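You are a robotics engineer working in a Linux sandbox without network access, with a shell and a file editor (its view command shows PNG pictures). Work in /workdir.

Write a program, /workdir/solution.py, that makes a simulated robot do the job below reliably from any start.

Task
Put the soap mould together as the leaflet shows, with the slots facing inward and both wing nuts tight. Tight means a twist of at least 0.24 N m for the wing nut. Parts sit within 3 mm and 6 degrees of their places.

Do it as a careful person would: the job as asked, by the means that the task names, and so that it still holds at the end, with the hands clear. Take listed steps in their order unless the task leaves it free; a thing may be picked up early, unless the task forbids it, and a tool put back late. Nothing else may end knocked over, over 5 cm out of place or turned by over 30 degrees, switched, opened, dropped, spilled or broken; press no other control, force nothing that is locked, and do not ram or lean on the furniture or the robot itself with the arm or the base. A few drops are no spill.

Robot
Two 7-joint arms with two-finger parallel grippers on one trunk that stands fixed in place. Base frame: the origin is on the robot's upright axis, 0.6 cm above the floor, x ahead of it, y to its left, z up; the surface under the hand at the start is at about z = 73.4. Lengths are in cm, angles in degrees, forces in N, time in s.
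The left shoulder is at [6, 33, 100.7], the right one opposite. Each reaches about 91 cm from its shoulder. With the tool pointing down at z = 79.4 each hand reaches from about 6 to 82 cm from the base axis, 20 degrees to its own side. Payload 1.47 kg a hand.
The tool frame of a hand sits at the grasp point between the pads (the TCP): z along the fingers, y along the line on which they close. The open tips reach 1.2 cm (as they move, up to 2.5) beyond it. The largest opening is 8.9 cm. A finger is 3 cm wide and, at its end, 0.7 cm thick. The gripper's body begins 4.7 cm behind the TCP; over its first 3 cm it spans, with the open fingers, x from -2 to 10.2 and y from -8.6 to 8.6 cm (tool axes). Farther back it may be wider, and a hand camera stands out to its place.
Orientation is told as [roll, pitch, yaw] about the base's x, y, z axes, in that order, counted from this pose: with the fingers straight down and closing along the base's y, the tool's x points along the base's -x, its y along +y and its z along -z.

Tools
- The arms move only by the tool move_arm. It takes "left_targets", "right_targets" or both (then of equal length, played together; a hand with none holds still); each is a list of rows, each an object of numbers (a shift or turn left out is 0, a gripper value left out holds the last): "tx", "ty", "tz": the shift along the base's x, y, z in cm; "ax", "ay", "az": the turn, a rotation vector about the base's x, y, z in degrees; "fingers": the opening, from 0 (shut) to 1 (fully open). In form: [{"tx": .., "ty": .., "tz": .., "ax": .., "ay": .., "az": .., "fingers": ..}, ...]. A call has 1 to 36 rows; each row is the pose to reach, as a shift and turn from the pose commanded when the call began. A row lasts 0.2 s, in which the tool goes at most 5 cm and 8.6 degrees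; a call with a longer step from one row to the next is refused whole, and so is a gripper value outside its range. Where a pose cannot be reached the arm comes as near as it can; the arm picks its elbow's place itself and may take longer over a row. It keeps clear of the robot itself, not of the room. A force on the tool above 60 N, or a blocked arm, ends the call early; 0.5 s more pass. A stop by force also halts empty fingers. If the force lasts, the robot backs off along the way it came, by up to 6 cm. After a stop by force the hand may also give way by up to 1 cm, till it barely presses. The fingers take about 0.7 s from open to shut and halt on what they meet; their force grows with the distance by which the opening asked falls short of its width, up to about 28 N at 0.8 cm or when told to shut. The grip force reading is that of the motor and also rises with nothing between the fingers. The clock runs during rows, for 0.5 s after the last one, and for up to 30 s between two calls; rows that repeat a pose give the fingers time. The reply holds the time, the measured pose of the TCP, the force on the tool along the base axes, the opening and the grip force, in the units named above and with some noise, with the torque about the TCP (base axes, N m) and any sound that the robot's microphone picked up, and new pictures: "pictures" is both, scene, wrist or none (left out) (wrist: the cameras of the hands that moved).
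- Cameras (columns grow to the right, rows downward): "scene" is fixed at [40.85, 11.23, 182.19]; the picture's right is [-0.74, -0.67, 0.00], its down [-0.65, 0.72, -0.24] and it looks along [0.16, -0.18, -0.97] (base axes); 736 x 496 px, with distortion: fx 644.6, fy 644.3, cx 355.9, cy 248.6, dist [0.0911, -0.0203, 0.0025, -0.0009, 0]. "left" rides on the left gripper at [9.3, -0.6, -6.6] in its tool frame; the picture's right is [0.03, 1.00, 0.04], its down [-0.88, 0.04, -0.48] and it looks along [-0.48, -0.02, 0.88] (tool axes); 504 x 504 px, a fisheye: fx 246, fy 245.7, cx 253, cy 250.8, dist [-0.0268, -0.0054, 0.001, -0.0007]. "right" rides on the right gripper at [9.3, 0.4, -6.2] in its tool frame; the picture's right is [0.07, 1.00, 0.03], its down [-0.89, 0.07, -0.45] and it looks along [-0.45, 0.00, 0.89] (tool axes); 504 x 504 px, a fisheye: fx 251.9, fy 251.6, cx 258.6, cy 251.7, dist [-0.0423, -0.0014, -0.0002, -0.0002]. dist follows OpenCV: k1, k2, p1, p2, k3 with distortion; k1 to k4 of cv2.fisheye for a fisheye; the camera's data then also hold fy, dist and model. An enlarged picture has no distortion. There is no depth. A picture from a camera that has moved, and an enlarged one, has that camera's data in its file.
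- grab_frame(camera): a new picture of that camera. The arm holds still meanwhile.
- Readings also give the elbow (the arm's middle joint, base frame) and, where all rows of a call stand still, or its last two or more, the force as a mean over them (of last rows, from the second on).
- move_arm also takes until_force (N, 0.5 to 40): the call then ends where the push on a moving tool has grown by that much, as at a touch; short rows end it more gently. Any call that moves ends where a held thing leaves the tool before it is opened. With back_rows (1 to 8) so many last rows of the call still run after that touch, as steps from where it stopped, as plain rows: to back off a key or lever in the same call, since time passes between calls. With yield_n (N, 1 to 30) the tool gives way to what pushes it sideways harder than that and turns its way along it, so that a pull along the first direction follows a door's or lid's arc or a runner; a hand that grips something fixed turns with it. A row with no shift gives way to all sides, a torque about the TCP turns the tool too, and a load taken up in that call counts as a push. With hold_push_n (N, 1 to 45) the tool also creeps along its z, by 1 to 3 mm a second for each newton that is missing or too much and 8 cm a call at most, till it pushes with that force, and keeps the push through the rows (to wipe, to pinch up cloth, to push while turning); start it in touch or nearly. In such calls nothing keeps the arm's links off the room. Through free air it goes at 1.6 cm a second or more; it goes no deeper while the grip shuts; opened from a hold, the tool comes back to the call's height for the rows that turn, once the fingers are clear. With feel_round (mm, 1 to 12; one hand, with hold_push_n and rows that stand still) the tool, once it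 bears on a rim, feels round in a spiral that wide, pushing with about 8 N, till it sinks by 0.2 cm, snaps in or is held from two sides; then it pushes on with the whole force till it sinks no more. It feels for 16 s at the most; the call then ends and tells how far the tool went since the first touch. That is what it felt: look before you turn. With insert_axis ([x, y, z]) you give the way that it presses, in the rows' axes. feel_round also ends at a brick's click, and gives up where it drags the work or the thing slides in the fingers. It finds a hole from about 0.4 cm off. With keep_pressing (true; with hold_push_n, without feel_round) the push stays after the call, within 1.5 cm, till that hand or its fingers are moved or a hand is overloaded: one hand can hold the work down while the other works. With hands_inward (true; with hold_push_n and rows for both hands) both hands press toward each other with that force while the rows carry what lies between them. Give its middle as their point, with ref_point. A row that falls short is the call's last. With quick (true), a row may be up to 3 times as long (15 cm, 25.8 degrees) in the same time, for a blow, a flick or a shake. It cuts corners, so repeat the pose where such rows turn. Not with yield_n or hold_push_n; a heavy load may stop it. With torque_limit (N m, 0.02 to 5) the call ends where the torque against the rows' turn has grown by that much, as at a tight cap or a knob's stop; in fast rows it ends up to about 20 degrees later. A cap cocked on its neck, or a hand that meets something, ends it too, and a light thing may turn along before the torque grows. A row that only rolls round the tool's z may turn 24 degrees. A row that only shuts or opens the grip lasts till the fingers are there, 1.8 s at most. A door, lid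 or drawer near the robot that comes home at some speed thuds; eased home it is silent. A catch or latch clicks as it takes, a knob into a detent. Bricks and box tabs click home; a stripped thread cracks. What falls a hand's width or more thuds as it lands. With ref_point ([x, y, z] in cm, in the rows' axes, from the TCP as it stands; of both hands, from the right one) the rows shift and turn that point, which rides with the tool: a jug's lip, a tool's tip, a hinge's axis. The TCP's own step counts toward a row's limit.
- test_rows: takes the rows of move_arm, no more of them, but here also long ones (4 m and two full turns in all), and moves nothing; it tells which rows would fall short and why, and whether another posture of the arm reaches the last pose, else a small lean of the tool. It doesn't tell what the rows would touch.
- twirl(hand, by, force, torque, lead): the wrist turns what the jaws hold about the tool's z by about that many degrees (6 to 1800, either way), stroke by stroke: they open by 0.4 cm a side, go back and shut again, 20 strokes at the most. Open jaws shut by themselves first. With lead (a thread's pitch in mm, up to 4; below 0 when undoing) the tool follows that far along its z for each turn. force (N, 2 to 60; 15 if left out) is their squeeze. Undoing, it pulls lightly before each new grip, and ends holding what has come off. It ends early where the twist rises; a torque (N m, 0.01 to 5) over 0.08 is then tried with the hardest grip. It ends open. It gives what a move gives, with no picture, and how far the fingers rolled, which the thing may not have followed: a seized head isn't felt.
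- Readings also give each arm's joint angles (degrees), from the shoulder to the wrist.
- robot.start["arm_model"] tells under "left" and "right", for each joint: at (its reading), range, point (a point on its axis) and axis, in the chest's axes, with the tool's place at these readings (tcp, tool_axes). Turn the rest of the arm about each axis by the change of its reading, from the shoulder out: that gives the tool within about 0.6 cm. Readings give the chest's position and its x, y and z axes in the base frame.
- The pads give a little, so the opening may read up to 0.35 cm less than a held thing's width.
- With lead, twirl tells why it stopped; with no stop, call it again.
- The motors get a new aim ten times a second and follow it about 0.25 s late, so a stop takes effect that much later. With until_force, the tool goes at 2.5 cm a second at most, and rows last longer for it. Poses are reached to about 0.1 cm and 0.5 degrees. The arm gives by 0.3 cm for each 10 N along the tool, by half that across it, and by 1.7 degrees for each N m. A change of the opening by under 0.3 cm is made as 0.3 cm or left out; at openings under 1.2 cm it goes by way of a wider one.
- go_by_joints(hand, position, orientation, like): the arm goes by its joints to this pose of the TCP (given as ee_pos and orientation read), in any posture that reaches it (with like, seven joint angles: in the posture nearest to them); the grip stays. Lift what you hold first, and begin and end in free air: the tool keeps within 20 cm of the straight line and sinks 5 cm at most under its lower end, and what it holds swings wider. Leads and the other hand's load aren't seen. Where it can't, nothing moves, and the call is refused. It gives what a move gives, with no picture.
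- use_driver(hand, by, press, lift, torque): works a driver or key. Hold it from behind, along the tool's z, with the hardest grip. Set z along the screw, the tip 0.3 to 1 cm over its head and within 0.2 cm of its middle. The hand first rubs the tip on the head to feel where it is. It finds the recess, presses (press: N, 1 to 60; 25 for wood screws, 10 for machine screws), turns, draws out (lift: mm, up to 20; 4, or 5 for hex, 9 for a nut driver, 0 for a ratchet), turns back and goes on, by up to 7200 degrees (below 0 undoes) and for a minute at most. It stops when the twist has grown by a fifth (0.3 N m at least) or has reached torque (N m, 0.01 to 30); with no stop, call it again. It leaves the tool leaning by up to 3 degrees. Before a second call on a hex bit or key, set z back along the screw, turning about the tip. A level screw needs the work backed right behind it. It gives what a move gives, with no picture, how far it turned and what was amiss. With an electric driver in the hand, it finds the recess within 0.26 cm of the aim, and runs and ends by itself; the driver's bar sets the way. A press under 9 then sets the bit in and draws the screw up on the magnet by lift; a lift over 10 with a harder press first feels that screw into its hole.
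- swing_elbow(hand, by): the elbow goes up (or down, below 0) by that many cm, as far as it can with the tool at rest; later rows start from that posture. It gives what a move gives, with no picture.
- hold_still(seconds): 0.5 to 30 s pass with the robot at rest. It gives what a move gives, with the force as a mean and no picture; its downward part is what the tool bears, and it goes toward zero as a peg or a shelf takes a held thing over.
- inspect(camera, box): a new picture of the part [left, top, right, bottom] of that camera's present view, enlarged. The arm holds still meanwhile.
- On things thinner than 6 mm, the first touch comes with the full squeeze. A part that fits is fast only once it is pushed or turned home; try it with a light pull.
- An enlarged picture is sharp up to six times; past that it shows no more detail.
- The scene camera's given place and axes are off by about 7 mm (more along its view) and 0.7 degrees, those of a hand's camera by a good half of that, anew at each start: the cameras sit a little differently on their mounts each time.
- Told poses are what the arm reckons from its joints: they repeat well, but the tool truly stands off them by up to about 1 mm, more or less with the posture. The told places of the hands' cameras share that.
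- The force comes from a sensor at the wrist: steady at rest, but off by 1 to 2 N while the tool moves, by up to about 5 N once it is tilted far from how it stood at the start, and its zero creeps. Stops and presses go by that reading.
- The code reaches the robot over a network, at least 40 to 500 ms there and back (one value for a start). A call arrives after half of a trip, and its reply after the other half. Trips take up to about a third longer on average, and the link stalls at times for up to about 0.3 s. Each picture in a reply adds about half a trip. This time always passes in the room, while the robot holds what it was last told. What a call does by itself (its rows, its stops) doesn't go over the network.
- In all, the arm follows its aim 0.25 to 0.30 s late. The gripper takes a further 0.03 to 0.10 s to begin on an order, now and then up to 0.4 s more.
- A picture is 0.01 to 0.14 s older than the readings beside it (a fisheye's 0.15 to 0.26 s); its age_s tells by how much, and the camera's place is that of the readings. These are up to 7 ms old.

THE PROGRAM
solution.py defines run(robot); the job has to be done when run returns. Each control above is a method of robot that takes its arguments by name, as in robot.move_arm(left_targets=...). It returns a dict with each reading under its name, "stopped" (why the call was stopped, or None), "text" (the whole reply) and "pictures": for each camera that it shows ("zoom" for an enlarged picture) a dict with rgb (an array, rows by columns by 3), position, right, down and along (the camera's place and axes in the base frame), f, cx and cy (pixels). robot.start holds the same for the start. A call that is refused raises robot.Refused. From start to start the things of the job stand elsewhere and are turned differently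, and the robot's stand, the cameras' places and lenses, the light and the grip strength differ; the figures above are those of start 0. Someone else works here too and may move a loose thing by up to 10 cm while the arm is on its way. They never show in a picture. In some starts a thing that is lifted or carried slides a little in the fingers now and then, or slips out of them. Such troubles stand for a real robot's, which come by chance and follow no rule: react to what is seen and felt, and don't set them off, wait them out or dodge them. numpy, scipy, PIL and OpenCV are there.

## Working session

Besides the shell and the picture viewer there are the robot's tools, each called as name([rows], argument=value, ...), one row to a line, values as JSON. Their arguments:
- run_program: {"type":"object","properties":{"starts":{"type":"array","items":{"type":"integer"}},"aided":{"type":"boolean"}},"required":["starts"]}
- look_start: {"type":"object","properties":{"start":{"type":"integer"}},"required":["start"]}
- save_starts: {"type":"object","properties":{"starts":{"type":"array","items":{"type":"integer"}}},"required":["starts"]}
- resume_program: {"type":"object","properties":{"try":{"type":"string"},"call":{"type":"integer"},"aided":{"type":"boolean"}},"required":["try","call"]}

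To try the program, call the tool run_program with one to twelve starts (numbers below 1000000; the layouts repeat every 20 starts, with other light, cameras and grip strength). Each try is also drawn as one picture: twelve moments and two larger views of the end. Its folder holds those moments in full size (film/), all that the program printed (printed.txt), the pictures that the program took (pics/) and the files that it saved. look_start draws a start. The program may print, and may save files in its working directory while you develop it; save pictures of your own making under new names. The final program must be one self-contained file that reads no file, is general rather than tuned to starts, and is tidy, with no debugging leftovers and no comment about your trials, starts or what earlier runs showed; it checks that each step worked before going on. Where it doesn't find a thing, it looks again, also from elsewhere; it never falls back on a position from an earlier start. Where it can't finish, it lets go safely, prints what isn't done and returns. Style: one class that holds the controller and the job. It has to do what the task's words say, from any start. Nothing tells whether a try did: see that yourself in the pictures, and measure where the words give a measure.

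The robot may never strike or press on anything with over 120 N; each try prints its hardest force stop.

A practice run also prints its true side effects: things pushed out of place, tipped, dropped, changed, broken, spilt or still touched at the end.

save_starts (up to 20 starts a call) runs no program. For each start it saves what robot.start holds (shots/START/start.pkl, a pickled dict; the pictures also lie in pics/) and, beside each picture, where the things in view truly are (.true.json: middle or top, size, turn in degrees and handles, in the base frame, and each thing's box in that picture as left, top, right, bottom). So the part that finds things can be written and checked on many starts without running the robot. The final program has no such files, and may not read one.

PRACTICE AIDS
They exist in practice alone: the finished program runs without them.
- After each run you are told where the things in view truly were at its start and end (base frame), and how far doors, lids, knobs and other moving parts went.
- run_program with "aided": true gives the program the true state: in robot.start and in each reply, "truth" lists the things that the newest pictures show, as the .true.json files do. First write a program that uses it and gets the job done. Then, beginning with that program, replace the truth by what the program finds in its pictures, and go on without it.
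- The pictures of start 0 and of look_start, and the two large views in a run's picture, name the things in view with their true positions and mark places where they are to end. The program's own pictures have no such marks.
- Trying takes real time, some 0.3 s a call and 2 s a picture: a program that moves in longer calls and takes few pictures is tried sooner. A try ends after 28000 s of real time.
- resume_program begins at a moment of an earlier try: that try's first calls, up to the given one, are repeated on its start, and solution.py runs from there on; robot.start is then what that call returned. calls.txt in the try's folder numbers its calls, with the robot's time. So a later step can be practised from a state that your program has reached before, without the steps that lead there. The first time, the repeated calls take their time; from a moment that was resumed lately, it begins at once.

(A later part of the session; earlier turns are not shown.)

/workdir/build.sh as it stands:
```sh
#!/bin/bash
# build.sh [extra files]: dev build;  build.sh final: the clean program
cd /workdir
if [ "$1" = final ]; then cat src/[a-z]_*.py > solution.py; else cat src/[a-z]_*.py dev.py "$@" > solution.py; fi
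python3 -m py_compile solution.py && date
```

```bash
cd /workdir && cat t10.py && OMP_NUM_THREADS=1 timeout 500 python3 t10.py 031_63:118 031_76:151 031_78:125 031_78:190
```

```text
__name__='x';exec(open('/workdir/replay.py').read())
ims=[]
for a in sys.argv[1:]:
    run,n=a.split(':');run=run.replace('_','_start');n=int(n)
    D,e=next((D,e) for D,e in strays(run) if e['views'][0]<=n<e['views'][1])
    j,part,V,S=replay(run,D,e)
    T={tuple(t['centre']):t for k in range(*e['views']) for t in D['views'][k].get('truth') or [] if t['name'][-4:]==part.kind[-4:] and (part.kind!='end board' or 'end' in t['name'])}
    print('  spot',e['spot'].round(1),[(c,t.get('tilt')) for c,t in T.items()])
    if S:
        v=V[-1];im=overlay(v,[S[0].things[0]],2,3,without(j.things,part)+[S[0].things[0]]);u=(2*project(v.lens,eye_of(v.stance),middle(S[0].things[0])[None])[0]).astype(int).clip(200,im.shape[0]-200)
        ims.append(im[u[1]-200:u[1]+200,u[0]-200:u[0]+200])
mont(ims,'/workdir/v/a.png',4,1)
if os.environ.get('TOP'):
    for s in S[:8]: print(round(s.score,2),middle(s.things[0]).round(1),euler(s.things[0].frame).round())
    ims=[]
    for s in (S[0],S[int(os.environ['TOP'])]):
      for v in V[1::2]:
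        im=overlay(v,[s.things[0]],2,3,without(j.things,part)+[s.things[0]]);u=(2*project(v.lens,eye_of(v.stance),middle(s.things[0])[None])[0]).astype(int).clip(200,im.shape[0]-200)
        ims.append(im[u[1]-200:u[1]+200,u[0]-200:u[0]+200])
    mont(ims,'/workdir/v/a.png',3,1)
031_start63 (113, 119) divider False [0.23 0.21 0.2  0.19] [52.7  1.6 88.2] [ -0.   0. 105.] (array([ 0.9, -2.8, -8.5]), 43) 26s
  spot [52.7  1.6 73.3] [((51.3, 7.2, 78.8), 0), ((53.6, -1.2, 79.7), 43), ((71.6, 22.4, 77.2), 0)]
031_start76 (146, 152) divider False [0.28 0.25 0.18 0.17] [40.3 -5.5 89.3] [-0. -0. 96.] (array([  0.3,  -3. , -10.7]), 52) 12s
  spot [40.3 -5.5 74.4] [((40.6, -8.5, 78.6), 52), ((61.6, 27.3, 78.3), 0), ((62.4, 23.5, 78.3), 0)]
031_start78 (120, 126) divider False [0.24 0.21 0.21 0.21] [49.4  2.4 87.8] [ 0. -0. 83.] (array([-0.6, -0.7, -6.4]), 44) 11s
  spot [49.4  2.4 73. ] [((48.8, -3.0, 78.5), 0), ((48.8, 1.7, 81.4), 44), ((63.8, 32.1, 77.0), 0)]
031_start78 (185, 191) divider False [0.33 0.33 0.31 0.31] [63.8 32.1 88.3] [ 0.  0. 94.] (array([-12.8,  -0.8, -11.9]), 129) 9s
  spot [63.8 32.1 73. ] [((49.0, -2.5, 78.5), 0), ((49.6, 3.0, 78.5), 0), ((51.0, 31.3, 76.4), 129)]
```

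View /workdir/v/a.png

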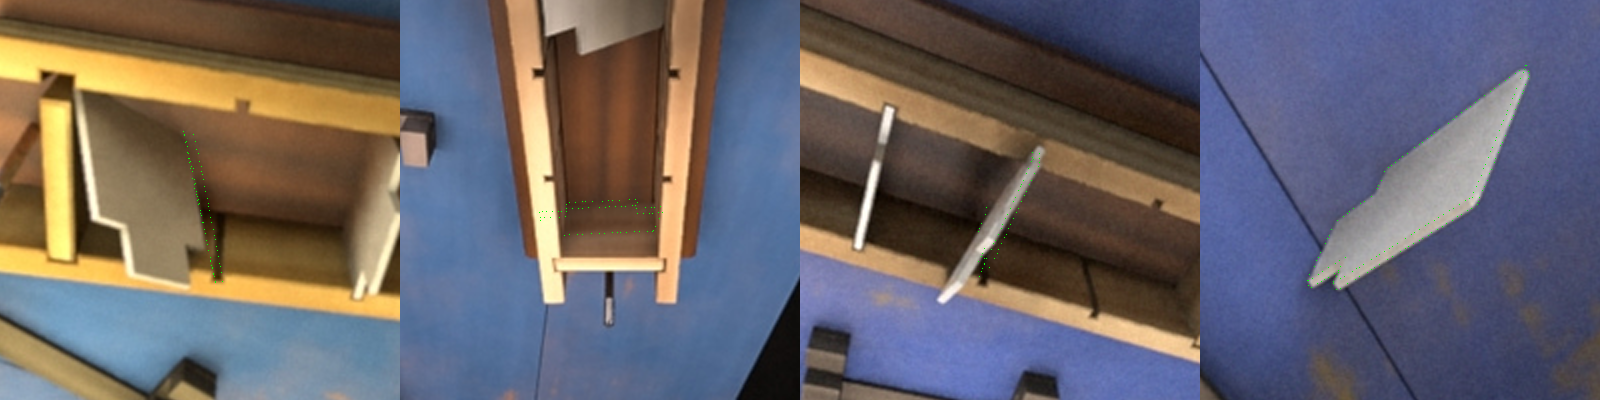

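```bash
cd /workdir && cat src/c_view.py
```

```text
# ---------------------------------------------------------------- pictures

MOUNT_SPREAD = np.array([0.4, 0.4, 0.4, 0.45, 0.45, 0.45])
STANCE_SPREAD = np.array([0.04, 0.04, 0.04, 0.06, 0.06, 0.06])
SEARCH_CELL, CHART_CELL = 0.2, 0.5


def camera_pose(picture):
    u, _, vt = np.linalg.svd(np.c_[picture["right"], picture["down"], picture["along"]])
    return pose(picture["position"], u @ vt)


def make_lens(picture):
    return Record(size=np.array(np.shape(picture["rgb"])[1::-1]), centre=np.array([picture["cx"], picture["cy"]]),
                  focal=np.array([picture["f"], picture.get("fy", picture["f"])]),
                  fisheye=picture["dist"] if picture.get("model") == "fisheye" else None)


def make_stance(told, rig, blinds):
    """Where a hand's camera stood: its told pose, the arm's error there, and what blocked its sight."""
    return Record(told=told, mount=rig.mount, blue=rig.blue, slack=np.zeros(6), blinds=blinds)


def make_view(picture, stance):
    rgb = np.asarray(picture["rgb"], np.float32)
    return Record(lens=make_lens(picture), stance=stance, tones=np.log(cv2.GaussianBlur(rgb, (0, 0), 0.7) + 25))


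def stances_of(views):
    return list({id(view.stance): view.stance for view in views}.values())


def eye_of(stance):
    return nudged(stance.told, stance.mount + stance.slack)


def project(lens, eye, points):
    """Pixels of points in the base frame, for a camera at that pose."""
    local = (points - eye[:3, 3]) @ eye[:3, :3]
    if lens.fisheye is None:
        gain = 1 / np.maximum(local[..., 2], 1e-3)
    else:
        radius = np.maximum(norm(local[..., :2]), 1e-9)
        theta = np.minimum(np.arctan2(radius, local[..., 2]), 1.3)
        gain = theta * np.polyval(np.r_[lens.fisheye[::-1], 1], theta ** 2) / radius
    return local[..., :2] * gain[..., None] * lens.focal + lens.centre


def shows(lens, pixels):
    inside = ((pixels > 4) & (pixels < lens.size - 5)).all(-1)
    return inside if lens.fisheye is None else inside & (norm(pixels - lens.centre) < 0.48 * lens.size[0])


def box_round(lens, eye, points):
    """The box of a fisheye picture whose undistorted enlargement just holds the points."""
    local = carry(inverse(eye), points)
    flat = (local[:, :2] / np.maximum(local[:, 2:], 1e-3)).clip(-1.1, 1.1)
    centre, half = (flat.min(0) + flat.max(0)) / 2, max(0.53 * np.ptp(flat, axis=0).max(), 0.17)
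    square = np.array([(*(centre + offset), 1) for offset in product(both(half), repeat=2)])
    pixels = project(lens, np.eye(4), square).clip(0, lens.size - 1)
    return [float(edge) for edge in (max(pixels[:2, 0]), max(pixels[::2, 1]), min(pixels[2:, 0]), min(pixels[1::2, 1]))]


def sample(image, pixels):
    pixels = np.clip(pixels, -1e4, 1e4).astype(np.float32)
    return cv2.remap(image, pixels[..., 0], pixels[..., 1], cv2.INTER_LINEAR, borderMode=cv2.BORDER_REPLICATE)


def facing(thing, eye):
    """Which of a thing's edge points would be drawn as seen from a point, were nothing in the way."""
    edges = edges_of(thing.kind)
    rays = inward(thing, eye) - edges.points
    faces = (edges.normals * rays[:, None]).sum(2) > 0
    return np.where(faces.all(1), (edges.aspects * rays).sum(1) > 0, faces.any(1))


def outline(view, thing, scenery, spacing=6.0):
    """Which of the thing's edge points a view shows, so many pixels apart."""
    edges, eye = edges_of(thing.kind), eye_of(view.stance)
    index = np.flatnonzero(facing(thing, eye[:3, 3]))
    pixels = project(view.lens, eye, outward(thing, edges.points[index]))
    ahead = project(view.lens, eye, outward(thing, edges.points[index] + EDGE_STEP * edges.tangents[index]))
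    index = index[shows(view.lens, pixels) & (edges.rank[index] < norm(ahead - pixels) / spacing)]
    screens = [(other, -0.012) for other in [thing] + without(scenery, thing)]
    for other, margin in screens + [(blind, 0.1) for blind in view.stance.blinds]:
        if len(index):
            index = index[~hides(other, outward(thing, edges.points[index]), eye[:3, 3], margin)]
    return index


def parallax(view, thing, frame):
    """How far, across the lines of sight, a thing's corners would seem to move if it took another pose."""
    eye, places = eye_of(view.stance)[:3, 3], corners([thing])
    return norm(np.cross(corners([moved(thing, frame)]) - places, unit(places - eye))).mean()


def make_match(view, thing, scenery, doubt):
    """The picture edges that lie near a thing's edges, which may be off by about so many cm.

    The points of one edge share their errors, so each counts the less the more of them there are.
    """
    edges, index = edges_of(thing.kind), outline(view, thing, scenery)
    if not len(index):
        return None
    points, tangents = edges.points[index], edges.tangents[index]
    shares = 1 / (0.5 + np.bincount(edges.lines[index])[edges.lines[index]] / 8)
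    eye, places = eye_of(view.stance), outward(thing, points)
    pixels = project(view.lens, eye, places)
    along = unit(project(view.lens, eye, outward(thing, points + 0.01 * tangents)) - pixels)
    normals = along[:, ::-1] * [1, -1]
    sigma = np.clip(doubt * view.lens.focal[0] / np.median(norm(places - eye[:3, 3])), 0.9, 40)
    offsets = np.arange(-int(2.5 * sigma) - 4, int(2.5 * sigma) + 5)
    lines = pixels[:, None] + offsets[:, None] * normals[:, None]
    profiles = np.exp([sample(view.tones, lines + k * along[:, None]) for k in (-3, -1.5, 0, 1.5, 3)])
    slopes = gaussian_filter1d(profiles, 0.7, axis=2, order=1, mode="nearest")
    slope, contrasts = norm(slopes.mean(0)), slopes / profiles
    contrast = norm(contrasts.mean(0)) - norm(contrasts[:2].mean(0) - contrasts[3:].mean(0)) / 4
    before, here, after = slope[:, :-2], slope[:, 1:-1], slope[:, 2:]
    peaks = np.where((here >= before) & (here > after), contrast[:, 1:-1], 0).clip(0)
    tops = offsets[1:-1] + np.clip(0.5 * (before - after) / np.minimum(before - 2 * here + after, -1e-9), -0.5, 0.5)
    best = np.argsort(-peaks, axis=1)[:, :6]
    peaks = np.take_along_axis(peaks, best, 1)
    return Record(view=view, thing=thing, points=points, pixels=pixels, normals=normals, sigma=sigma, shares=shares,
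                  offsets=np.take_along_axis(tops, best, 1), strengths=peaks ** 2 / (peaks ** 2 + 0.05 ** 2))


def residuals(match, eye):
    """For a match's points: their places, how far off their picture edges they are, weights and gradients."""
    places = outward(match.thing, match.points)
    probes = project(match.view.lens, eye, places + 1e-3 * np.eye(4, 3, -1)[:, None])
    probes = ((probes - match.pixels) * match.normals).sum(2)
    errors = probes[0][:, None] - match.offsets
    votes = match.strengths * np.exp(-0.5 * (errors / match.sigma) ** 2)
    total, match.support, match.gradients = votes.sum(1), votes.max(1), (probes[1:] - probes[0]).T / 1e-3
    weights = match.shares * total / (total + 0.3) / (2 * match.sigma) ** 2
    return places, (votes * errors).sum(1) / (total + 1e-9), weights, match.gradients


def support_of(matches):
    """From 0 to 1: how well edges are borne out, on the whole and across the direction in which they are least."""
    ways = np.vstack([np.eye(3)] + [unit(match.gradients) for match in matches])
    support = np.concatenate([np.zeros(3)] + [match.support for match in matches])
    support[:3] = support.mean()
    least = np.linalg.eigvals(np.linalg.solve(ways.T @ ways, ways.T @ (ways * support[:, None]))).real.min()
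    return np.sqrt(support.mean() * max(least, 0)) * min(1, len(support) / 30)


def leverage(frame, places, gradients):
    """How residuals change with a step of the frame that their points ride on."""
    gradients, arms = gradients @ frame[:3, :3], (places - frame[:3, 3]) @ frame[:3, :3]
    return np.c_[gradients, np.radians(np.cross(arms, gradients))]


def group(things, spread, frame=None):
    """Things that move as one, by about this spread of shifts and turns along the frame's axes."""
    frame = pose(middle(things[0])) if frame is None else frame
    return Record(things=things, spread=np.asarray(spread, float), frame=frame, step=np.zeros(6))


def fit(views, groups, scenery, doubt, cameras=(), rescale=False):
    """Moves the groups till their edges lie on the views' edges, and tells how well they then do.

    Corrections of cameras, given with their spreads, are found along with that, and the things' size, if asked.
    """
    stances, growth = stances_of(views), np.zeros(1)
    unknowns = [(each.step, each.spread) for each in groups] + list(cameras) + [(growth, [0.05])] * rescale
    slots = {id(values): 6 * k + np.arange(len(values)) for k, (values, _) in enumerate(unknowns)}
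    prior = np.concatenate([spread for _, spread in unknowns]) ** -2.0
    things = [(thing, each) for each in groups for thing in each.things]
    scenery = without(scenery, *(thing for thing, _ in things)) + [thing for thing, _ in things]
    for sigma in np.geomspace(doubt, 0.02, 2 + int(np.log(doubt / 0.02) / 0.6)):
        matches = [(make_match(view, thing, scenery, sigma), each) for view in views for thing, each in things]
        matches = [(match, each) for match, each in matches if match]
        for _ in range(5):
            normal, pull = np.diag(prior), prior * np.concatenate([values for values, _ in unknowns])
            eyes = {id(stance): eye_of(stance) for stance in stances}
            for match, each in matches:
                stance = match.view.stance
                places, errors, weights, gradients = residuals(match, eyes[id(stance)])
                of_eye = -leverage(eyes[id(stance)], places, gradients)
                of_size = (gradients * (places - each.frame[:3, 3])).sum(1, keepdims=True)
                parts = [(slots[id(values)], columns) for values, columns in
                         ((each.step, leverage(each.frame, places, gradients)), (stance.mount, of_eye),
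                          (stance.slack, of_eye), (growth, of_size)) if id(values) in slots]
                index, jacobian = np.concatenate([p[0] for p in parts]), np.hstack([p[1] for p in parts])
                normal[np.ix_(index, index)] += jacobian.T @ (jacobian * weights[:, None])
                pull[index] += jacobian.T @ (weights * errors)
            steps = -1.3 * np.linalg.solve(normal, pull)
            for values, _ in unknowns:
                values += steps[slots[id(values)]]
            factor = 1 + steps[-1] if rescale else 1
            for each in groups:
                before, each.frame = inverse(each.frame), nudged(each.frame, steps[slots[id(each.step)]])
                for thing in each.things:
                    local = before @ thing.frame
                    thing.frame = each.frame @ pose(local[:3, 3] * factor, local[:3, :3])
                    thing.scale *= factor
    return support_of([match for match, _ in matches])


def from_above(view, xs, ys, height):
    """The view's tones on a level grid, and which cells it shows."""
    grid = np.stack(np.meshgrid(xs, ys, [height], indexing="ij"), -1)[:, :, 0]
    pixels = project(view.lens, eye_of(view.stance), grid)
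    return sample(view.tones, pixels), shows(view.lens, pixels)


def edge_maps(view, xs, ys, height):
    """For twelve directions: how much each cell of a level grid looks like an edge across that direction."""
    tones, shown = from_above(view, xs, ys, height)
    tones = cv2.GaussianBlur(tones, (0, 0), 0.6)
    dx, dy = np.gradient(tones, axis=(0, 1))
    xx, xy, yy = (cv2.GaussianBlur((a * b).sum(2), (0, 0), 0.8) for a, b in ((dx, dx), (dx, dy), (dy, dy)))
    sharpness = np.hypot(xx - yy, 2 * xy)
    strength, direction = shown * sharpness / (xx + yy + 0.06 ** 2), np.arctan2(2 * xy, xx - yy)
    return np.array([strength * np.cos(direction - k * np.pi / 6).clip(0) ** 2 for k in range(12)], np.float32)


def standing_out(maps):
    return np.array([each - 0.7 * cv2.blur(each, (13, 13)) for each in maps])


def sketch(view, things):
    """A view like this one that shows nothing but the edges of known things."""
    lines = np.zeros(view.tones.shape, np.float32)
    for thing in things:
        points = outward(thing, edges_of(thing.kind).points[outline(view, thing, things, 0.1)])
        columns, rows = np.round(project(view.lens, eye_of(view.stance), points)).astype(int).T
        lines[rows, columns] = 4
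    return Record(lens=view.lens, stance=view.stance, tones=cv2.GaussianBlur(lines, (0, 0), 1.2))


def originality(views, sketches, thing, known):
    """From 0 to 1: how well a thing's edges are borne out where the sketches have none, as against all its edges."""
    support, own = np.zeros(1), np.ones(1, bool)
    for view, drawn in zip(views, sketches):
        match = make_match(view, thing, known, 0.02)
        if match:
            residuals(match, eye_of(view.stance))
            support, own = np.r_[support, match.support], np.r_[own, sample(drawn.tones, match.pixels[None])[0, :, 0] < 0.2]
    return min(1, 0.1 + support[own].mean() / (support.mean() + 1e-9))


def top_edges(thing, things, steepest):
    """Places and tangents, in no order, of a thing's edges that show from well above."""
    edges = edges_of(thing.kind)
    places, along = outward(thing, edges.points), edges.tangents @ thing.frame[:3, :3].T
    index = np.flatnonzero(facing(thing, middle(thing) + 300 * Z) & (np.abs(along[:, 2]) < steepest))
    for other, side in product(things, (X, -X, Y, -Y)):
        index = index[~hides(other, places[index], middle(thing) + 300 * Z + 120 * side)]
    return np.c_[places, along][index[np.argsort(edges.rank[index])]]


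def stamp(edges, yaw):
    """The direction and the cell that each edge point falls on after a turn about the vertical."""
    ways = np.round((heading(edges[:, 3:]) + 90 + yaw) / 15) % 12
    return np.c_[ways, np.round(edges[:, :3] @ turn(Z, yaw)[:2].T / SEARCH_CELL)].astype(int).tolist()


def search_grid(centre, half, radius):
    """The lines of a square grid with a rim for things of that radius, the rim's cells and the square's."""
    rim, size = int(radius / SEARCH_CELL) + 2, int(2 * half / SEARCH_CELL)
    xs, ys = (start - half + SEARCH_CELL * np.arange(-rim, size + rim) for start in centre[:2])
    return xs, ys, rim, size


def search(view, things, centre, half, sweep, count):
    """The likeliest shifts and turns over the table for things that are given standing at x = y = 0."""
    edges = np.vstack([top_edges(thing, things, 0.5)[:120 // len(things) + 10] for thing in things])
    levels = np.round((edges[:, 2] - edges[:, 2].max()) / 0.5) * 0.5 + edges[:, 2].max() - 0.05
    radius = norm(edges[:, :2]).max()
    xs, ys, rim, size = search_grid(centre, half, radius)
    maps = {level: standing_out(edge_maps(view, xs, ys, level)) for level in set(levels)}
    best, best_turn = np.full((size, size), -1e9, np.float32), np.zeros((size, size))
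    for yaw in np.arange(0, sweep, min(8.0, np.degrees(0.4 / radius))):
        total = np.zeros((size, size), np.float32)
        for level, (way, i, j) in zip(levels, stamp(edges, yaw)):
            total += maps[level][way, rim + i:rim + i + size, rim + j:rim + j + size]
        best_turn[total > best] = yaw
        np.maximum(best, total, out=best)
    peaks = np.argwhere(best == maximum_filter(best, 9))
    peaks = peaks[np.argsort(-best[tuple(peaks.T)])[:count]]
    return [pose((xs[i + rim], ys[j + rim], 0), turn(Z, best_turn[i, j])) for i, j in peaks]


def search_in_space(views, sketches, tilted, centre, half):
    """Copies of a thing at the shifts, turns and heights where edges that the sketches don't explain fit it best.

    The thing is given in many tilts, each touching the table at x = y = 0. The likeliest copies come first.
    """
    xs, ys, rim, size = search_grid(centre, half, 1.1 * tilted[0].shape.radius)
    table, space = corners(tilted[:1])[:, 2].min(), np.zeros((12, 50, len(xs), len(ys)), np.int16)
    for level in range(27):
        fresh = [edge_maps(view, xs, ys, table + level / 2) * (1 - 1.3 * edge_maps(drawn, xs, ys, table + level / 2)).clip(0.2)
                 for view, drawn in zip(views, sketches)]
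        space[:, level] = 100 * standing_out(np.mean(fresh, axis=0))
    found = []
    for thing in tilted:
        edges = top_edges(thing, [thing], 0.8)
        worth, edges = len(edges) ** 0.3, edges[:50]
        levels = np.round(2 * (edges[:, 2] - table)).astype(int).clip(0, 33).tolist()
        for yaw in np.arange(0, 360, min(12.0, np.degrees(0.6 / norm(edges[:, :2]).max()))):
            total = np.zeros((9, size, size), np.int16)
            for level, (way, i, j) in zip(levels, stamp(edges, yaw)):
                total += space[way, level:level + 17:2, rim + i:rim + i + size, rim + j:rim + j + size]
            lift, i, j = np.unravel_index(total.argmax(), total.shape)
            frame = pose((xs[i + rim], ys[j + rim], lift), turn(Z, yaw)) @ thing.frame
            found.append((worth * total[lift, i, j] / len(edges), moved(thing, frame)))
    return [thing for _, thing in sorted(found, key=lambda each: -each[0])]


def blueness(tones):
    return tones[..., 2:] - tones[..., :2]


def is_table(view, tones):
    """Which tones have about the blue that the table has for this view's camera."""
    return (blueness(tones) > np.maximum(view.stance.blue - (0.2, 0.15), (0.05, 0.02))).all(-1)


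def tones_at(view, points, scenery):
    """The view's tones at points, and which of the points it shows."""
    eye = eye_of(view.stance)
    pixels = project(view.lens, eye, points)
    shown = shows(view.lens, pixels)
    for other in scenery + view.stance.blinds:
        shown &= ~hides(other, points, eye[:3, 3])
    return sample(view.tones, pixels[None])[0], shown


def solidity(views, things, scenery):
    """The share of the things' bodies in place of which the views show no table."""
    points = np.vstack([outward(thing, filling_of(thing.kind)) for thing in things])
    seen = np.concatenate([~is_table(view, tones[shown]) for view in views
                           for tones, shown in [tones_at(view, points, without(scenery, *things))]])
    return seen.sum() / max(1, len(seen))


def face_slots(views, board, scenery):
    """Turns a board's model round if the views show the slots' notches on its other side."""
    slots = np.array([0, *both(DIVIDER_X), *both(END_X)])
    points = [(x + aside, y, BOARD_HEIGHT) for y, aside, x in product(both(0.4), (0, -1.1, 1.1), slots)]
    contrast = np.zeros(2)
    for view in views:
        tones, shown = tones_at(view, outward(board, points), without(scenery, board))
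        tones = tones.reshape(2, 3, -1, 3)
        contrast += norm(tones[:, :1] - tones[:, 1:]).min(1) @ shown.reshape(6, -1).all(0)
    if contrast[0] > contrast[1]:
        board.frame = board.frame @ pose(rotation=turn(Z, 180))


def morphed(mask, operation, size):
    return cv2.morphologyEx(mask.astype(np.uint8), operation, np.ones((size, size), np.uint8))


def biggest_patch(mask):
    """The convex outline of the biggest patch in a mask, as a contour."""
    contours = cv2.findContours(mask, cv2.RETR_EXTERNAL, cv2.CHAIN_APPROX_SIMPLE)[0]
    if not contours:
        raise RuntimeError("the table and the leaflet are not in sight")
    return cv2.approxPolyDP(cv2.convexHull(max(contours, key=cv2.contourArea)), 3, True)[:, 0]


def chart_of(views, table):
    """A map of the table: its outline, the leaflet's, and how much bare table lies round each cell."""
    xs, ys = np.arange(10, 108, CHART_CELL), np.arange(-76, 76, CHART_CELL)
    bare, white, inside = np.zeros((3, len(xs), len(ys)), np.uint8)
    for view in views:
        tones, shown = from_above(view, xs, ys, table)
        blue = shown & is_table(view, tones)
        if blue.any():
            bare |= blue
            white |= shown & (np.ptp(tones, axis=2) < 0.27) & (tones.mean(2) > np.median(tones[blue].mean(1)) + 0.1)
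    white = morphed(morphed(white, cv2.MORPH_CLOSE, 5) > bare, cv2.MORPH_OPEN, 13)
    bare = morphed(morphed(bare, cv2.MORPH_OPEN, 5), cv2.MORPH_CLOSE, 11)
    edge = biggest_patch(bare)
    cv2.fillConvexPoly(inside, edge, 1)
    room = cv2.distanceTransform(np.pad(bare & inside, 1), cv2.DIST_L2, 3)[1:-1, 1:-1] * CHART_CELL
    edge, leaflet = (np.c_[xs[cells[:, 1]], ys[cells[:, 0]]] for cells in (edge, biggest_patch(white & inside)))
    return Record(xs=xs, ys=ys, room=room, edge=edge.astype(np.float32), leaflet=leaflet)


def leaflet_on(chart, table):
    """A wedge round the leaflet, which leans back from the front edge of the white patch."""
    a, b = side_of(chart.leaflet, -X, 38)
    half, height = norm(b - a) / 2 + 1, 29.5
    wedge = [(x, y, z) for x, z in ((-0.3, 0), (0.42 * height, height), (22, 0)) for y in both(half)]
    return make_thing("leaflet", pose((*(a + b) / 2, table), turn(Z, heading(b - a) - 90)), shape=make_shape([wedge]))


def wall_beside(chart, table):
    """A slab for the wall that runs past the table's left end, a good hand's width from it."""
    a, b = side_of(chart.edge, Y, 50)
    slab = block((-90, 50), (9, 29), (0, 80))
    return make_thing("wall", pose((*(a + b) / 2, table), turn(Z, heading(b - a))), shape=make_shape([slab]))


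def side_of(outline, way, length):
    """The ends, from left to right as seen from within, of an outline's side that faces this way and is about so long."""
    along = np.cross(way, Z)[:2]
    ends = max(zip(outline, np.roll(outline, 1, 0)),
               key=lambda ends: min(abs((ends[0] - ends[1]) @ along), length) + (ends[0] + ends[1]) @ way[:2] / 2)
    return sorted(ends, key=lambda end: end @ along)
```

```bash
cd /workdir && cat mk.sh && OMP_NUM_THREADS=1 timeout 550 ./mk.sh mock.py 0 14 2>&1 | tail -8 | cut -c1-300; ./build.sh
```

```text
#!/bin/bash
# mk.sh script args...: splits the args over two processes
s=$1; shift; a=(); b=(); i=0
for x in "$@"; do if ((i++%2)); then b+=($x); else a+=($x); fi; done
export OMP_NUM_THREADS=1 OPENBLAS_NUM_THREADS=1
python3 $s "${a[@]}" > v/m1.txt 2>&1 & python3 $s "${b[@]}" > v/m2.txt 2>&1; wait; cat v/m1.txt v/m2.txt
The mould is put together and both wing nuts are tight.
0 14 1 bR10 bR10 eL0 eL0 dL0 dL0 dL0 yR0 yR0 wR40>40 wR0 wR10>60 wR0 cpu 6 calls 245 near 99 
The mould is put together and both wing nuts are tight.
14 14 1 bL10 bL20 eL0 eL0 dL0 dL0 dL0 yR0 yR20 wR20>60 wR0 wR''''27! wL40>40 wL0 cpu 14 calls 258 near 99 
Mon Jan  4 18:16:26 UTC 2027
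```

run_program(starts=[100,101,102,103,104,105,106,107,108,109,110,114])

```text
start 100: the program ran to its end; ended at 1377 s after 624 calls; force stops 0; side effects: none; picture: runs/032_start100/film.png
truly, at the start (base frame, cm): mould base middle [53.0, -5.7, 78.3], turned -105.0 degrees; slotted board middle [66.4, -1.3, 77.2], turned -102.0 degrees; end board middle [60.7, 32.2, 76.5], turned 88.0 degrees; wooden yoke middle [60.8, -30.0, 74.6], turned 154.0 degrees; slotted board middle [71.9, -2.5, 77.2], turned -102.0 degrees; end board middle [60.0, 16.3, 76.5], turned 88.0 degrees; wooden yoke middle [71.9, -24.3, 74.6], turned -180.0 degrees; white divider middle [60.5, 28.2, 77.4], turned 88.0 degrees; white divider middle [60.3, 24.2, 77.4], turned 88.0 degrees; white divider middle [60.2, 20.3, 77.4], turned 88.0 degrees; wing nut middle [70.5, -41.4, 74.2], turned 58.0 degrees; wing nut middle [55.5, -27.7, 74.2], turned -12.0 degrees; divider rack middle [60.3, 24.2, 74.6], turned -92.0 degrees; board rack middle [69.1, -1.9, 74.6], turned -102.0 degrees
truly, at the end (base frame, cm): mould base middle [53.1, -5.5, 78.3], turned -105.0 degrees; slotted board middle [49.9, -4.7, 77.7], turned -105.0 degrees; end board middle [50.0, -17.0, 78.1], turned 74.0 degrees; wooden yoke middle [49.5, -19.0, 80.6], turned 75.0 degrees; slotted board middle [56.4, -6.4, 77.7], turned 75.0 degrees; end board middle [56.2, 5.9, 78.1], turned 75.0 degrees; wooden yoke middle [56.7, 7.8, 80.6], turned -105.0 degrees; white divider middle [51.7, -11.1, 79.0], turned 75.0 degrees; white divider middle [54.7, 0.0, 79.0], turned 75.0 degrees; white divider middle [53.2, -5.6, 79.0], turned 75.0 degrees; wing nut middle [56.8, 7.9, 82.9],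 turned -102.0 degrees; wing nut middle [49.5, -19.0, 82.9], turned 117.0 degrees
The mould is put together and both wing nuts are tight.

start 101: the program ran to its end; ended at 1377 s after 638 calls; force stops 0; side effects: none; picture: runs/032_start101/film.png
truly, at the start (base frame, cm): mould base middle [51.7, -4.6, 79.0], turned 103.0 degrees; slotted board middle [64.0, -3.0, 77.8], turned -89.0 degrees; end board middle [64.0, 31.7, 77.2], turned 131.0 degrees; wooden yoke middle [59.0, -37.5, 75.3], turned -25.0 degrees; slotted board middle [69.6, -2.9, 77.8], turned -89.0 degrees; end board middle [74.3, 19.7, 77.2], turned 131.0 degrees; wooden yoke middle [67.5, -46.9, 75.3], turned -77.0 degrees; white divider middle [66.6, 28.7, 78.1], turned 131.0 degrees; white divider middle [69.2, 25.7, 78.1], turned 131.0 degrees; white divider middle [71.7, 22.7, 78.1], turned 131.0 degrees; wing nut middle [39.7, -22.6, 74.9], turned -18.0 degrees; wing nut middle [45.6, -33.2, 74.9], turned -28.0 degrees; board rack middle [66.8, -2.9, 75.3], turned -89.0 degrees
truly, at the end (base frame, cm): mould base middle [51.9, -4.7, 79.0], turned 103.0 degrees; slotted board middle [48.6, -5.5, 78.3], turned -78.0 degrees; end board middle [49.3, 6.8, 78.8], turned 102.0 degrees; wooden yoke middle [54.9, -18.2, 81.2], turned -78.0 degrees; slotted board middle [55.1, -4.0, 78.3], turned 103.0 degrees; end board middle [54.4, -16.3, 78.8], turned 102.0 degrees; wooden yoke middle [48.9, 8.7, 81.2], turned -77.0 degrees; white divider middle [51.9, -4.7, 79.6], turned 102.0 degrees; white divider middle [50.7, 0.8, 79.6], turned 102.0 degrees; white divider middle [53.1, -10.4, 79.6], turned 102.0 degrees; wing nut middle [48.9, 8.8, 83.5], turned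 -2.0 degrees; wing nut middle [54.9, -18.2, 83.5], turned -30.0 degrees
The mould is put together and both wing nuts are tight.

start 102: the program ran to its end; ended at 1323 s after 749 calls; force stops 0; side effects: none; picture: runs/032_start102/film.png
truly, at the start (base frame, cm): mould base middle [45.1, 21.8, 78.9], turned 88.0 degrees; slotted board middle [61.2, 9.0, 77.8], turned -83.0 degrees; end board middle [60.2, 51.9, 77.2], turned 105.0 degrees; wooden yoke middle [70.8, -10.3, 75.4], turned 163.0 degrees; slotted board middle [66.4, 9.6, 77.8], turned -83.0 degrees; end board middle [64.0, 37.4, 77.2], turned 105.0 degrees; wooden yoke middle [53.2, -9.8, 75.4], turned 53.0 degrees; white divider middle [61.1, 48.3, 78.1], turned 105.0 degrees; white divider middle [62.1, 44.6, 78.1], turned -76.0 degrees; white divider middle [63.1, 41.0, 78.1], turned 105.0 degrees; wing nut middle [43.7, 0.1, 75.0], turned -63.0 degrees; wing nut middle [45.3, -17.1, 75.0], turned -166.0 degrees; divider rack middle [62.1, 44.6, 75.4], turned -75.0 degrees; board rack middle [63.8, 9.3, 75.4], turned -83.0 degrees
truly, at the end (base frame, cm): mould base middle [45.1, 21.8, 78.9], turned 88.0 degrees; slotted board middle [42.0, 22.0, 78.3], turned -92.0 degrees; end board middle [44.7, 10.6, 78.7], turned 88.0 degrees; wooden yoke middle [45.7, 35.0, 81.1], turned 88.0 degrees; slotted board middle [48.3, 21.7, 78.3], turned 88.0 degrees; end board middle [45.6, 33.1, 78.7], turned 87.0 degrees; wooden yoke middle [44.6, 8.7, 81.1], turned 87.0 degrees; white divider middle [45.2, 21.8, 79.6], turned 88.0 degrees; white divider middle [45.0, 16.3, 79.6], turned -92.0 degrees; white divider middle [45.4, 27.3, 79.6], turned 88.0 degrees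; wing nut middle [44.6, 8.6, 83.2], turned -10.0 degrees; wing nut middle [45.7, 35.0, 83.2], turned -70.0 degrees; divider rack middle [62.1, 44.6, 75.4], turned -75.0 degrees
The mould is put together and both wing nuts are tight.

start 103: the program ran to its end; ended at 1361 s after 627 calls; force stops 0; side effects: none; picture: runs/032_start103/film.png
truly, at the start (base frame, cm): mould base middle [51.3, 7.2, 78.1], turned 105.0 degrees; slotted board middle [66.0, -2.1, 77.0], turned -105.0 degrees; end board middle [71.1, 34.3, 76.3], turned 92.0 degrees; wooden yoke middle [59.7, -24.1, 74.4], turned 48.0 degrees; slotted board middle [71.3, -3.5, 77.0], turned -105.0 degrees; end board middle [71.8, 18.4, 76.3], turned 92.0 degrees; wooden yoke middle [43.6, -33.3, 74.4], turned -86.0 degrees; white divider middle [71.3, 30.3, 77.2], turned 92.0 degrees; white divider middle [71.5, 26.3, 77.2], turned 92.0 degrees; white divider middle [71.6, 22.4, 77.2], turned 92.0 degrees; wing nut middle [71.9, -28.0, 74.0], turned -146.0 degrees; wing nut middle [48.0, -26.9, 74.0], turned -31.0 degrees; board rack middle [68.6, -2.8, 74.4], turned -105.0 degrees; divider rack middle [71.5, 26.3, 74.4], turned -88.0 degrees
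truly, at the end (base frame, cm): mould base middle [51.4, 7.2, 78.1], turned 104.0 degrees; slotted board middle [48.2, 6.4, 77.5], turned -76.0 degrees; end board middle [54.3, -4.2, 77.9], turned 104.0 degrees; wooden yoke middle [48.1, 20.7, 80.4], turned 104.0 degrees; slotted board middle [54.6, 8.0, 77.5], turned 104.0 degrees; end board middle [48.5, 18.7, 77.9], turned 104.0 degrees; wooden yoke middle [54.8, -6.2, 80.4], turned -78.0 degrees; white divider middle [51.4, 7.2, 78.8], turned 104.0 degrees; white divider middle [52.8, 1.6, 78.8], turned 104.0 degrees; white divider middle [50.1, 12.7, 78.8], turned 104.0 degrees; wing nut middle [48.0, 20.7, 82.6], turned 39.0 degrees; wing nut middle [54.8, -6.2, 82.6], turned 163.0 degrees
The mould is put together and both wing nuts are tight.

start 104: the program ran to its end; ended at 1346 s after 649 calls; force stops 0; side effects: none; picture: runs/032_start104/film.png
truly, at the start (base frame, cm): mould base middle [43.9, -3.3, 79.4], turned -100.0 degrees; slotted board middle [53.9, -4.8, 78.3], turned -95.0 degrees; end board middle [57.1, 35.4, 77.6], turned 75.0 degrees; wooden yoke middle [47.4, -28.7, 75.8], turned 99.0 degrees; slotted board middle [59.4, -5.3, 78.3], turned -95.0 degrees; end board middle [53.0, 20.3, 77.6], turned 75.0 degrees; wooden yoke middle [29.4, -20.2, 75.8], turned 100.0 degrees; white divider middle [56.1, 31.6, 78.5], turned -106.0 degrees; white divider middle [55.0, 27.9, 78.5], turned 75.0 degrees; white divider middle [54.0, 24.1, 78.5], turned 75.0 degrees; wing nut middle [28.1, -34.6, 75.4], turned 70.0 degrees; wing nut middle [61.5, -31.7, 75.4], turned 171.0 degrees; board rack middle [56.6, -5.1, 75.8], turned -95.0 degrees; divider rack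 middle [55.0, 27.9, 75.8], turned -105.0 degrees; leaflet middle [77.5, 4.6, 88.3], turned -85.0 degrees
truly, at the end (base frame, cm): mould base middle [44.1, -3.3, 79.4], turned -100.0 degrees; slotted board middle [40.9, -2.7, 78.8], turned -100.0 degrees; end board middle [46.2, 8.3, 79.2], turned 80.0 degrees; wooden yoke middle [46.6, 10.2, 81.6], turned 80.0 degrees; slotted board middle [47.4, -3.9, 78.8], turned 80.0 degrees; end board middle [42.1, -14.8, 79.2], turned 80.0 degrees; wooden yoke middle [41.8, -16.8, 81.6], turned 79.0 degrees; white divider middle [45.2, 2.4, 80.1], turned -100.0 degrees; white divider middle [43.2, -8.9, 80.1], turned 80.0 degrees; white divider middle [44.2, -3.3, 80.1], turned 80.0 degrees; wing nut middle [41.7, -16.8, 83.9], turned 52.0 degrees; wing nut middle [46.5, 10.2, 83.9], turned -135.0 degrees; divider rack middle [55.0, 27.8, 75.8], turned -105.0 degrees
The mould is put together and both wing nuts are tight.

start 105: the program ran to its end; ended at 1151 s after 641 calls; force stops 0; side effects: none; picture: runs/032_start105/film.png
truly, at the start (base frame, cm): mould base middle [46.7, 5.4, 78.7], turned -70.0 degrees; slotted board middle [64.2, 10.6, 77.5], turned -83.0 degrees; end board middle [50.8, 43.5, 76.9], turned 90.0 degrees; wooden yoke middle [46.5, -24.1, 75.0], turned -90.0 degrees; slotted board middle [69.7, 11.3, 77.5], turned -83.0 degrees; end board middle [50.7, 27.7, 76.9], turned 90.0 degrees; wooden yoke middle [64.6, -19.9, 75.0], turned 172.0 degrees; white divider middle [50.8, 39.5, 77.8], turned 90.0 degrees; white divider middle [50.8, 35.6, 77.8], turned 90.0 degrees; white divider middle [50.8, 31.6, 77.8], turned 90.0 degrees; wing nut middle [44.5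, -31.3, 74.6], turned 44.0 degrees; wing nut middle [61.7, -9.3, 74.6], turned 25.0 degrees; divider rack middle [50.8, 35.6, 75.0], turned -90.0 degrees
truly, at the end (base frame, cm): mould base middle [46.8, 5.1, 78.7], turned -70.0 degrees; slotted board middle [43.7, 4.0, 78.0], turned -70.0 degrees; end board middle [42.8, 16.2, 78.5], turned 110.0 degrees; wooden yoke middle [51.6, -7.8, 80.9], turned -70.0 degrees; slotted board middle [50.0, 6.3, 78.0], turned 110.0 degrees; end board middle [50.9, -6.0, 78.5], turned 110.0 degrees; wooden yoke middle [42.2, 18.1, 80.9], turned 111.0 degrees; white divider middle [44.9, 10.5, 79.4], turned 110.0 degrees; white divider middle [48.8, -0.2, 79.4], turned 110.0 degrees; white divider middle [46.8, 5.1, 79.4], turned 110.0 degrees; wing nut middle [51.6, -7.9, 83.2], turned -146.0 degrees; wing nut middle [42.1, 18.1, 83.2], turned -175.0 degrees; divider rack middle [50.8, 35.6, 75.0], turned -90.0 degrees
The mould is put together and both wing nuts are tight.

start 106: the program ran to its end; ended at 1302 s after 621 calls; force stops 0; side effects: none; picture: runs/032_start106/film.png
truly, at the start (base frame, cm): mould base middle [46.7, -4.5, 79.0], turned -93.0 degrees; slotted board middle [62.9, -4.9, 77.9], turned -84.0 degrees; end board middle [62.5, 30.3, 77.3], turned 99.0 degrees; wooden yoke middle [47.7, -31.4, 75.5], turned 153.0 degrees; slotted board middle [68.1, -2.9, 77.9], turned -84.0 degrees; end board middle [64.8, 15.5, 77.3], turned 99.0 degrees; wooden yoke middle [56.5, -27.4, 75.5], turned 32.0 degrees; white divider middle [63.1, 26.6, 78.1], turned 99.0 degrees; white divider middle [63.6, 22.9, 78.1], turned 99.0 degrees; white divider middle [64.2, 19.2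, 78.1], turned 99.0 degrees; wing nut middle [74.6, -24.8, 75.1], turned -16.0 degrees; wing nut middle [40.2, -38.0, 75.1], turned -48.0 degrees; board rack middle [65.5, -4.6, 75.5], turned -84.0 degrees
truly, at the end (base frame, cm): mould base middle [46.8, -4.6, 79.0], turned -94.0 degrees; slotted board middle [43.7, -4.4, 78.3], turned -94.0 degrees; end board middle [47.5, 6.6, 78.8], turned 86.0 degrees; wooden yoke middle [46.0, -17.6, 81.1], turned 86.0 degrees; slotted board middle [50.0, -4.8, 78.3], turned 86.0 degrees; end board middle [46.0, -15.8, 78.8], turned 86.0 degrees; wooden yoke middle [47.8, 8.5, 81.1], turned 86.0 degrees; white divider middle [46.9, -4.6, 79.6], turned 86.0 degrees; white divider middle [46.5, -10.1, 79.6], turned 86.0 degrees; white divider middle [47.2, 0.8, 79.6], turned 86.0 degrees; wing nut middle [47.7, 8.5, 83.2], turned -159.0 degrees; wing nut middle [45.9, -17.7, 83.2], turned 174.0 degrees
The mould is put together and both wing nuts are tight.

start 107: the program ran to its end; ended at 1160 s after 617 calls; force stops 0; side effects: none; picture: runs/032_start107/film.png
truly, at the start (base frame, cm): mould base middle [40.7, -9.5, 78.8], turned -92.0 degrees; slotted board middle [55.3, 0.7, 77.7], turned -85.0 degrees; end board middle [43.2, 28.3, 77.0], turned 88.0 degrees; wooden yoke middle [46.3, -53.8, 75.2], turned 77.0 degrees; slotted board middle [60.7, 1.1, 77.7], turned -85.0 degrees; end board middle [42.7, 12.8, 77.0], turned 88.0 degrees; wooden yoke middle [62.1, -33.5, 75.2], turned 6.0 degrees; white divider middle [43.1, 24.4, 77.9], turned 88.0 degrees; white divider middle [42.9, 20.5, 77.9], turned 88.0 degrees; white divider middle [42.8, 16.7, 77.9], turned 88.0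 degrees; wing nut middle [29.8, -33.2, 74.8], turned -163.0 degrees; wing nut middle [58.4, -49.2, 74.8], turned -7.0 degrees; board rack middle [58.0, 0.9, 75.2], turned -85.0 degrees; leaflet middle [77.1, -5.2, 87.7], turned -86.0 degrees; divider rack middle [42.9, 20.5, 75.2], turned -92.0 degrees
truly, at the end (base frame, cm): mould base middle [40.5, -9.5, 78.8], turned -93.0 degrees; slotted board middle [37.3, -9.3, 78.2], turned -93.0 degrees; end board middle [39.9, -21.1, 78.6], turned 87.0 degrees; wooden yoke middle [39.8, -23.0, 81.0], turned 87.0 degrees; slotted board middle [43.8, -9.6, 78.1], turned 87.0 degrees; end board middle [41.1, 2.1, 78.6], turned 87.0 degrees; wooden yoke middle [41.3, 4.0, 81.0], turned 87.0 degrees; white divider middle [40.8, -3.9, 79.5], turned 87.0 degrees; white divider middle [40.2, -15.1, 79.5], turned 87.0 degrees; white divider middle [40.6, -9.5, 79.5], turned 87.0 degrees; wing nut middle [41.2, 4.0, 83.2], turned 153.0 degrees; wing nut middle [39.7, -23.0, 83.2], turned -58.0 degrees; divider rack middle [42.9, 20.6, 75.2], turned -92.0 degrees
The mould is put together and both wing nuts are tight.

start 108: the program ran to its end; ended at 1340 s after 669 calls; force stops 0; side effects: none; picture: runs/032_start108/film.png
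truly, at the start (base frame, cm): mould base middle [44.2, 3.6, 79.3], turned -74.0 degrees; slotted board middle [64.0, 0.0, 78.2], turned -91.0 degrees; end board middle [61.0, 40.7, 77.5], turned 89.0 degrees; wooden yoke middle [39.7, -26.3, 75.7], turned 175.0 degrees; slotted board middle [69.5, -0.1, 78.2], turned -91.0 degrees; end board middle [60.7, 25.0, 77.5], turned 89.0 degrees; wooden yoke middle [68.6, -25.7, 75.7], turned -101.0 degrees; white divider middle [60.9, 36.8, 78.4], turned 89.0 degrees; white divider middle [60.9, 32.9, 78.4], turned 89.0 degrees; white divider middle [60.8, 28.9, 78.4], turned 89.0 degrees; wing nut middle [53.3, -29.9, 75.3], turned 158.0 degrees; wing nut middle [71.8, -35.2, 75.3], turned -88.0 degrees
truly, at the end (base frame, cm): mould base middle [44.2, 3.7, 79.3], turned -74.0 degrees; slotted board middle [41.0, 2.7, 78.7], turned -74.0 degrees; end board middle [40.9, 14.9, 79.1], turned 106.0 degrees; wooden yoke middle [48.0, -9.5, 81.6], turned 106.0 degrees; slotted board middle [47.4, 4.5, 78.7], turned 106.0 degrees; end board middle [47.4, -7.7, 79.1], turned 106.0 degrees; wooden yoke middle [40.5, 16.9, 81.6], turned -74.0 degrees; white divider middle [42.7, 9.1, 80.0], turned 106.0 degrees; white divider middle [45.8, -1.8, 80.0], turned 106.0 degrees; white divider middle [44.2, 3.7, 80.0], turned 106.0 degrees; wing nut middle [48.0, -9.6, 83.8], turned 153.0 degrees; wing nut middle [40.4, 16.9, 83.8], turned -32.0 degrees; divider rack middle [60.9, 32.9, 75.7], turned -91.0 degrees
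yoke: it slipped out of the fingers
The mould is put together and both wing nuts are tight.

start 109: the program ran to its end; ended at 1418 s after 743 calls; force stops 0; side effects: none; picture: runs/032_start109/film.png
truly, at the start (base frame, cm): mould base middle [41.1, 7.5, 78.7], turned -84.0 degrees; slotted board middle [54.2, -0.1, 77.5], turned -87.0 degrees; end board middle [56.9, 40.4, 76.9], turned 89.0 degrees; wooden yoke middle [35.9, -16.0, 75.0], turned -68.0 degrees; slotted board middle [59.7, 1.1, 77.5], turned -88.0 degrees; end board middle [56.6, 24.5, 76.9], turned 89.0 degrees; wooden yoke middle [58.8, -33.1, 75.0], turned 168.0 degrees; white divider middle [56.8, 36.4, 77.8], turned 89.0 degrees; white divider middle [56.8, 32.4, 77.8], turned 89.0 degrees; white divider middle [56.7, 28.4, 77.8], turned 89.0 degrees; wing nut middle [46.6, -25.4, 74.6], turned 62.0 degrees; wing nut middle [52.9, -23.8, 74.6], turned -4.0 degrees; board rack middle [57.0, 0.0, 75.0], turned -87.0 degrees; leaflet middle [80.4, -9.7, 87.2], turned -99.0 degrees; divider rack middle [56.8, 32.4, 75.0], turned -91.0 degrees
truly, at the end (base frame, cm): mould base middle [41.1, 7.6, 78.7], turned -84.0 degrees; slotted board middle [37.8, 7.3, 78.0], turned -84.0 degrees; end board middle [39.9, 19.5, 78.5], turned 96.0 degrees; wooden yoke middle [42.5, -6.2, 80.9], turned -84.0 degrees; slotted board middle [44.4, 8.0, 78.0], turned 96.0 degrees; end board middle [42.3, -4.2, 78.5], turned 96.0 degrees; wooden yoke middle [39.6, 21.5, 80.9], turned 96.0 degrees; white divider middle [40.6, 13.4, 79.4], turned 96.0 degrees; white divider middle [41.7, 1.9, 79.4], turned 96.0 degrees; white divider middle [41.1, 7.7, 79.4], turned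 96.0 degrees; wing nut middle [42.5, -6.2, 83.2], turned -26.0 degrees; wing nut middle [39.6, 21.5, 83.2], turned -30.0 degrees; divider rack middle [56.8, 32.4, 75.0], turned -91.0 degrees
wing nut: it slipped out of the fingers
wing nut: the fingers missed it
wing nut: it slipped out of the fingers
The mould is put together and both wing nuts are tight.

start 110: the program ran to its end; ended at 1206 s after 657 calls; force stops 0; side effects: none; picture: runs/032_start110/film.png
truly, at the start (base frame, cm): mould base middle [50.9, 14.9, 79.1], turned -68.0 degrees; slotted board middle [65.0, 18.5, 77.9], turned -75.0 degrees; end board middle [51.8, 54.7, 77.3], turned 102.0 degrees; wooden yoke middle [74.6, -3.7, 75.4], turned 69.0 degrees; slotted board middle [70.2, 20.7, 77.9], turned -74.0 degrees; end board middle [55.0, 39.2, 77.3], turned 102.0 degrees; wooden yoke middle [69.7, -11.4, 75.4], turned -119.0 degrees; white divider middle [52.6, 50.9, 78.2], turned 101.0 degrees; white divider middle [53.4, 47.0, 78.2], turned 102.0 degrees; white divider middle [54.2, 43.1, 78.2], turned 102.0 degrees; wing nut middle [58.2, -5.0, 75.0], turned 177.0 degrees; wing nut middle [53.4, -23.6, 75.0], turned -38.0 degrees; divider rack middle [53.4, 47.0, 75.4], turned -78.0 degrees; board rack middle [67.5, 20.0, 75.4], turned -74.0 degrees
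truly, at the end (base frame, cm): mould base middle [51.2, 14.7, 79.1], turned -68.0 degrees; slotted board middle [48.2, 13.5, 78.4], turned -68.0 degrees; end board middle [55.6, 3.7, 78.9], turned 112.0 degrees; wooden yoke middle [46.2, 27.6, 81.3], turned 112.0 degrees; slotted board middle [54.4, 16.0, 78.4], turned 112.0 degrees; end board middle [46.9, 25.7, 78.9], turned 112.0 degrees; wooden yoke middle [56.4, 1.9, 81.3], turned -68.0 degrees; white divider middle [51.2, 14.8, 79.8], turned 112.0 degrees; white divider middle [53.4, 9.4, 79.8], turned 111.0 degrees; white divider middle [49.2, 20.1, 79.8], turned 111.0 degrees; wing nut middle [46.1, 27.6, 83.6], turned 49.0 degrees; wing nut middle [56.4, 1.9, 83.6], turned 108.0 degrees; divider rack middle [53.4, 47.0, 75.4], turned -78.0 degrees
The mould is put together and both wing nuts are tight.

start 114: the program ran to its end; ended at 1306 s after 719 calls; force stops 0; side effects: none; picture: runs/032_start114/film.png
truly, at the start (base frame, cm): mould base middle [56.4, 3.1, 78.6], turned -111.0 degrees; slotted board middle [71.3, 5.5, 77.4], turned -83.0 degrees; end board middle [66.2, 42.6, 76.8], turned 64.0 degrees; wooden yoke middle [73.8, -40.7, 74.9], turned -139.0 degrees; slotted board middle [76.8, 6.2, 77.4], turned -83.0 degrees; end board middle [59.3, 28.4, 76.8], turned 64.0 degrees; wooden yoke middle [51.9, -30.4, 74.9], turned 59.0 degrees; white divider middle [64.5, 39.0, 77.7], turned 64.0 degrees; white divider middle [62.8, 35.5, 77.7], turned 64.0 degrees; white divider middle [61.1, 32.0, 77.7], turned 64.0 degrees; wing nut middle [85.6, -23.2, 74.5], turned -15.0 degrees; wing nut middle [73.8, -21.3, 74.5], turned 178.0 degrees; divider rack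 middle [62.8, 35.5, 74.9], turned -116.0 degrees; board rack middle [74.0, 5.8, 74.9], turned -83.0 degrees
truly, at the end (base frame, cm): mould base middle [56.4, 3.1, 78.6], turned -111.0 degrees; slotted board middle [53.3, 4.3, 77.9], turned -111.0 degrees; end board middle [52.2, -7.8, 78.4], turned 69.0 degrees; wooden yoke middle [61.4, 15.9, 80.8], turned -111.0 degrees; slotted board middle [59.5, 2.0, 77.9], turned 69.0 degrees; end board middle [60.7, 14.2, 78.4], turned 69.0 degrees; wooden yoke middle [51.5, -9.6, 80.8], turned 69.0 degrees; white divider middle [58.6, 8.5, 79.3], turned 69.0 degrees; white divider middle [54.4, -2.1, 79.3], turned 69.0 degrees; white divider middle [56.5, 3.1, 79.3], turned 69.0 degrees; wing nut middle [61.4, 16.0, 83.1], turned 81.0 degrees; wing nut middle [51.4, -9.7, 83.1], turned 173.0 degrees; divider rack middle [62.8, 35.5, 74.9], turned -116.0 degrees
wing nut: it slipped out of the fingers
The mould is put together and both wing nuts are tight.
```

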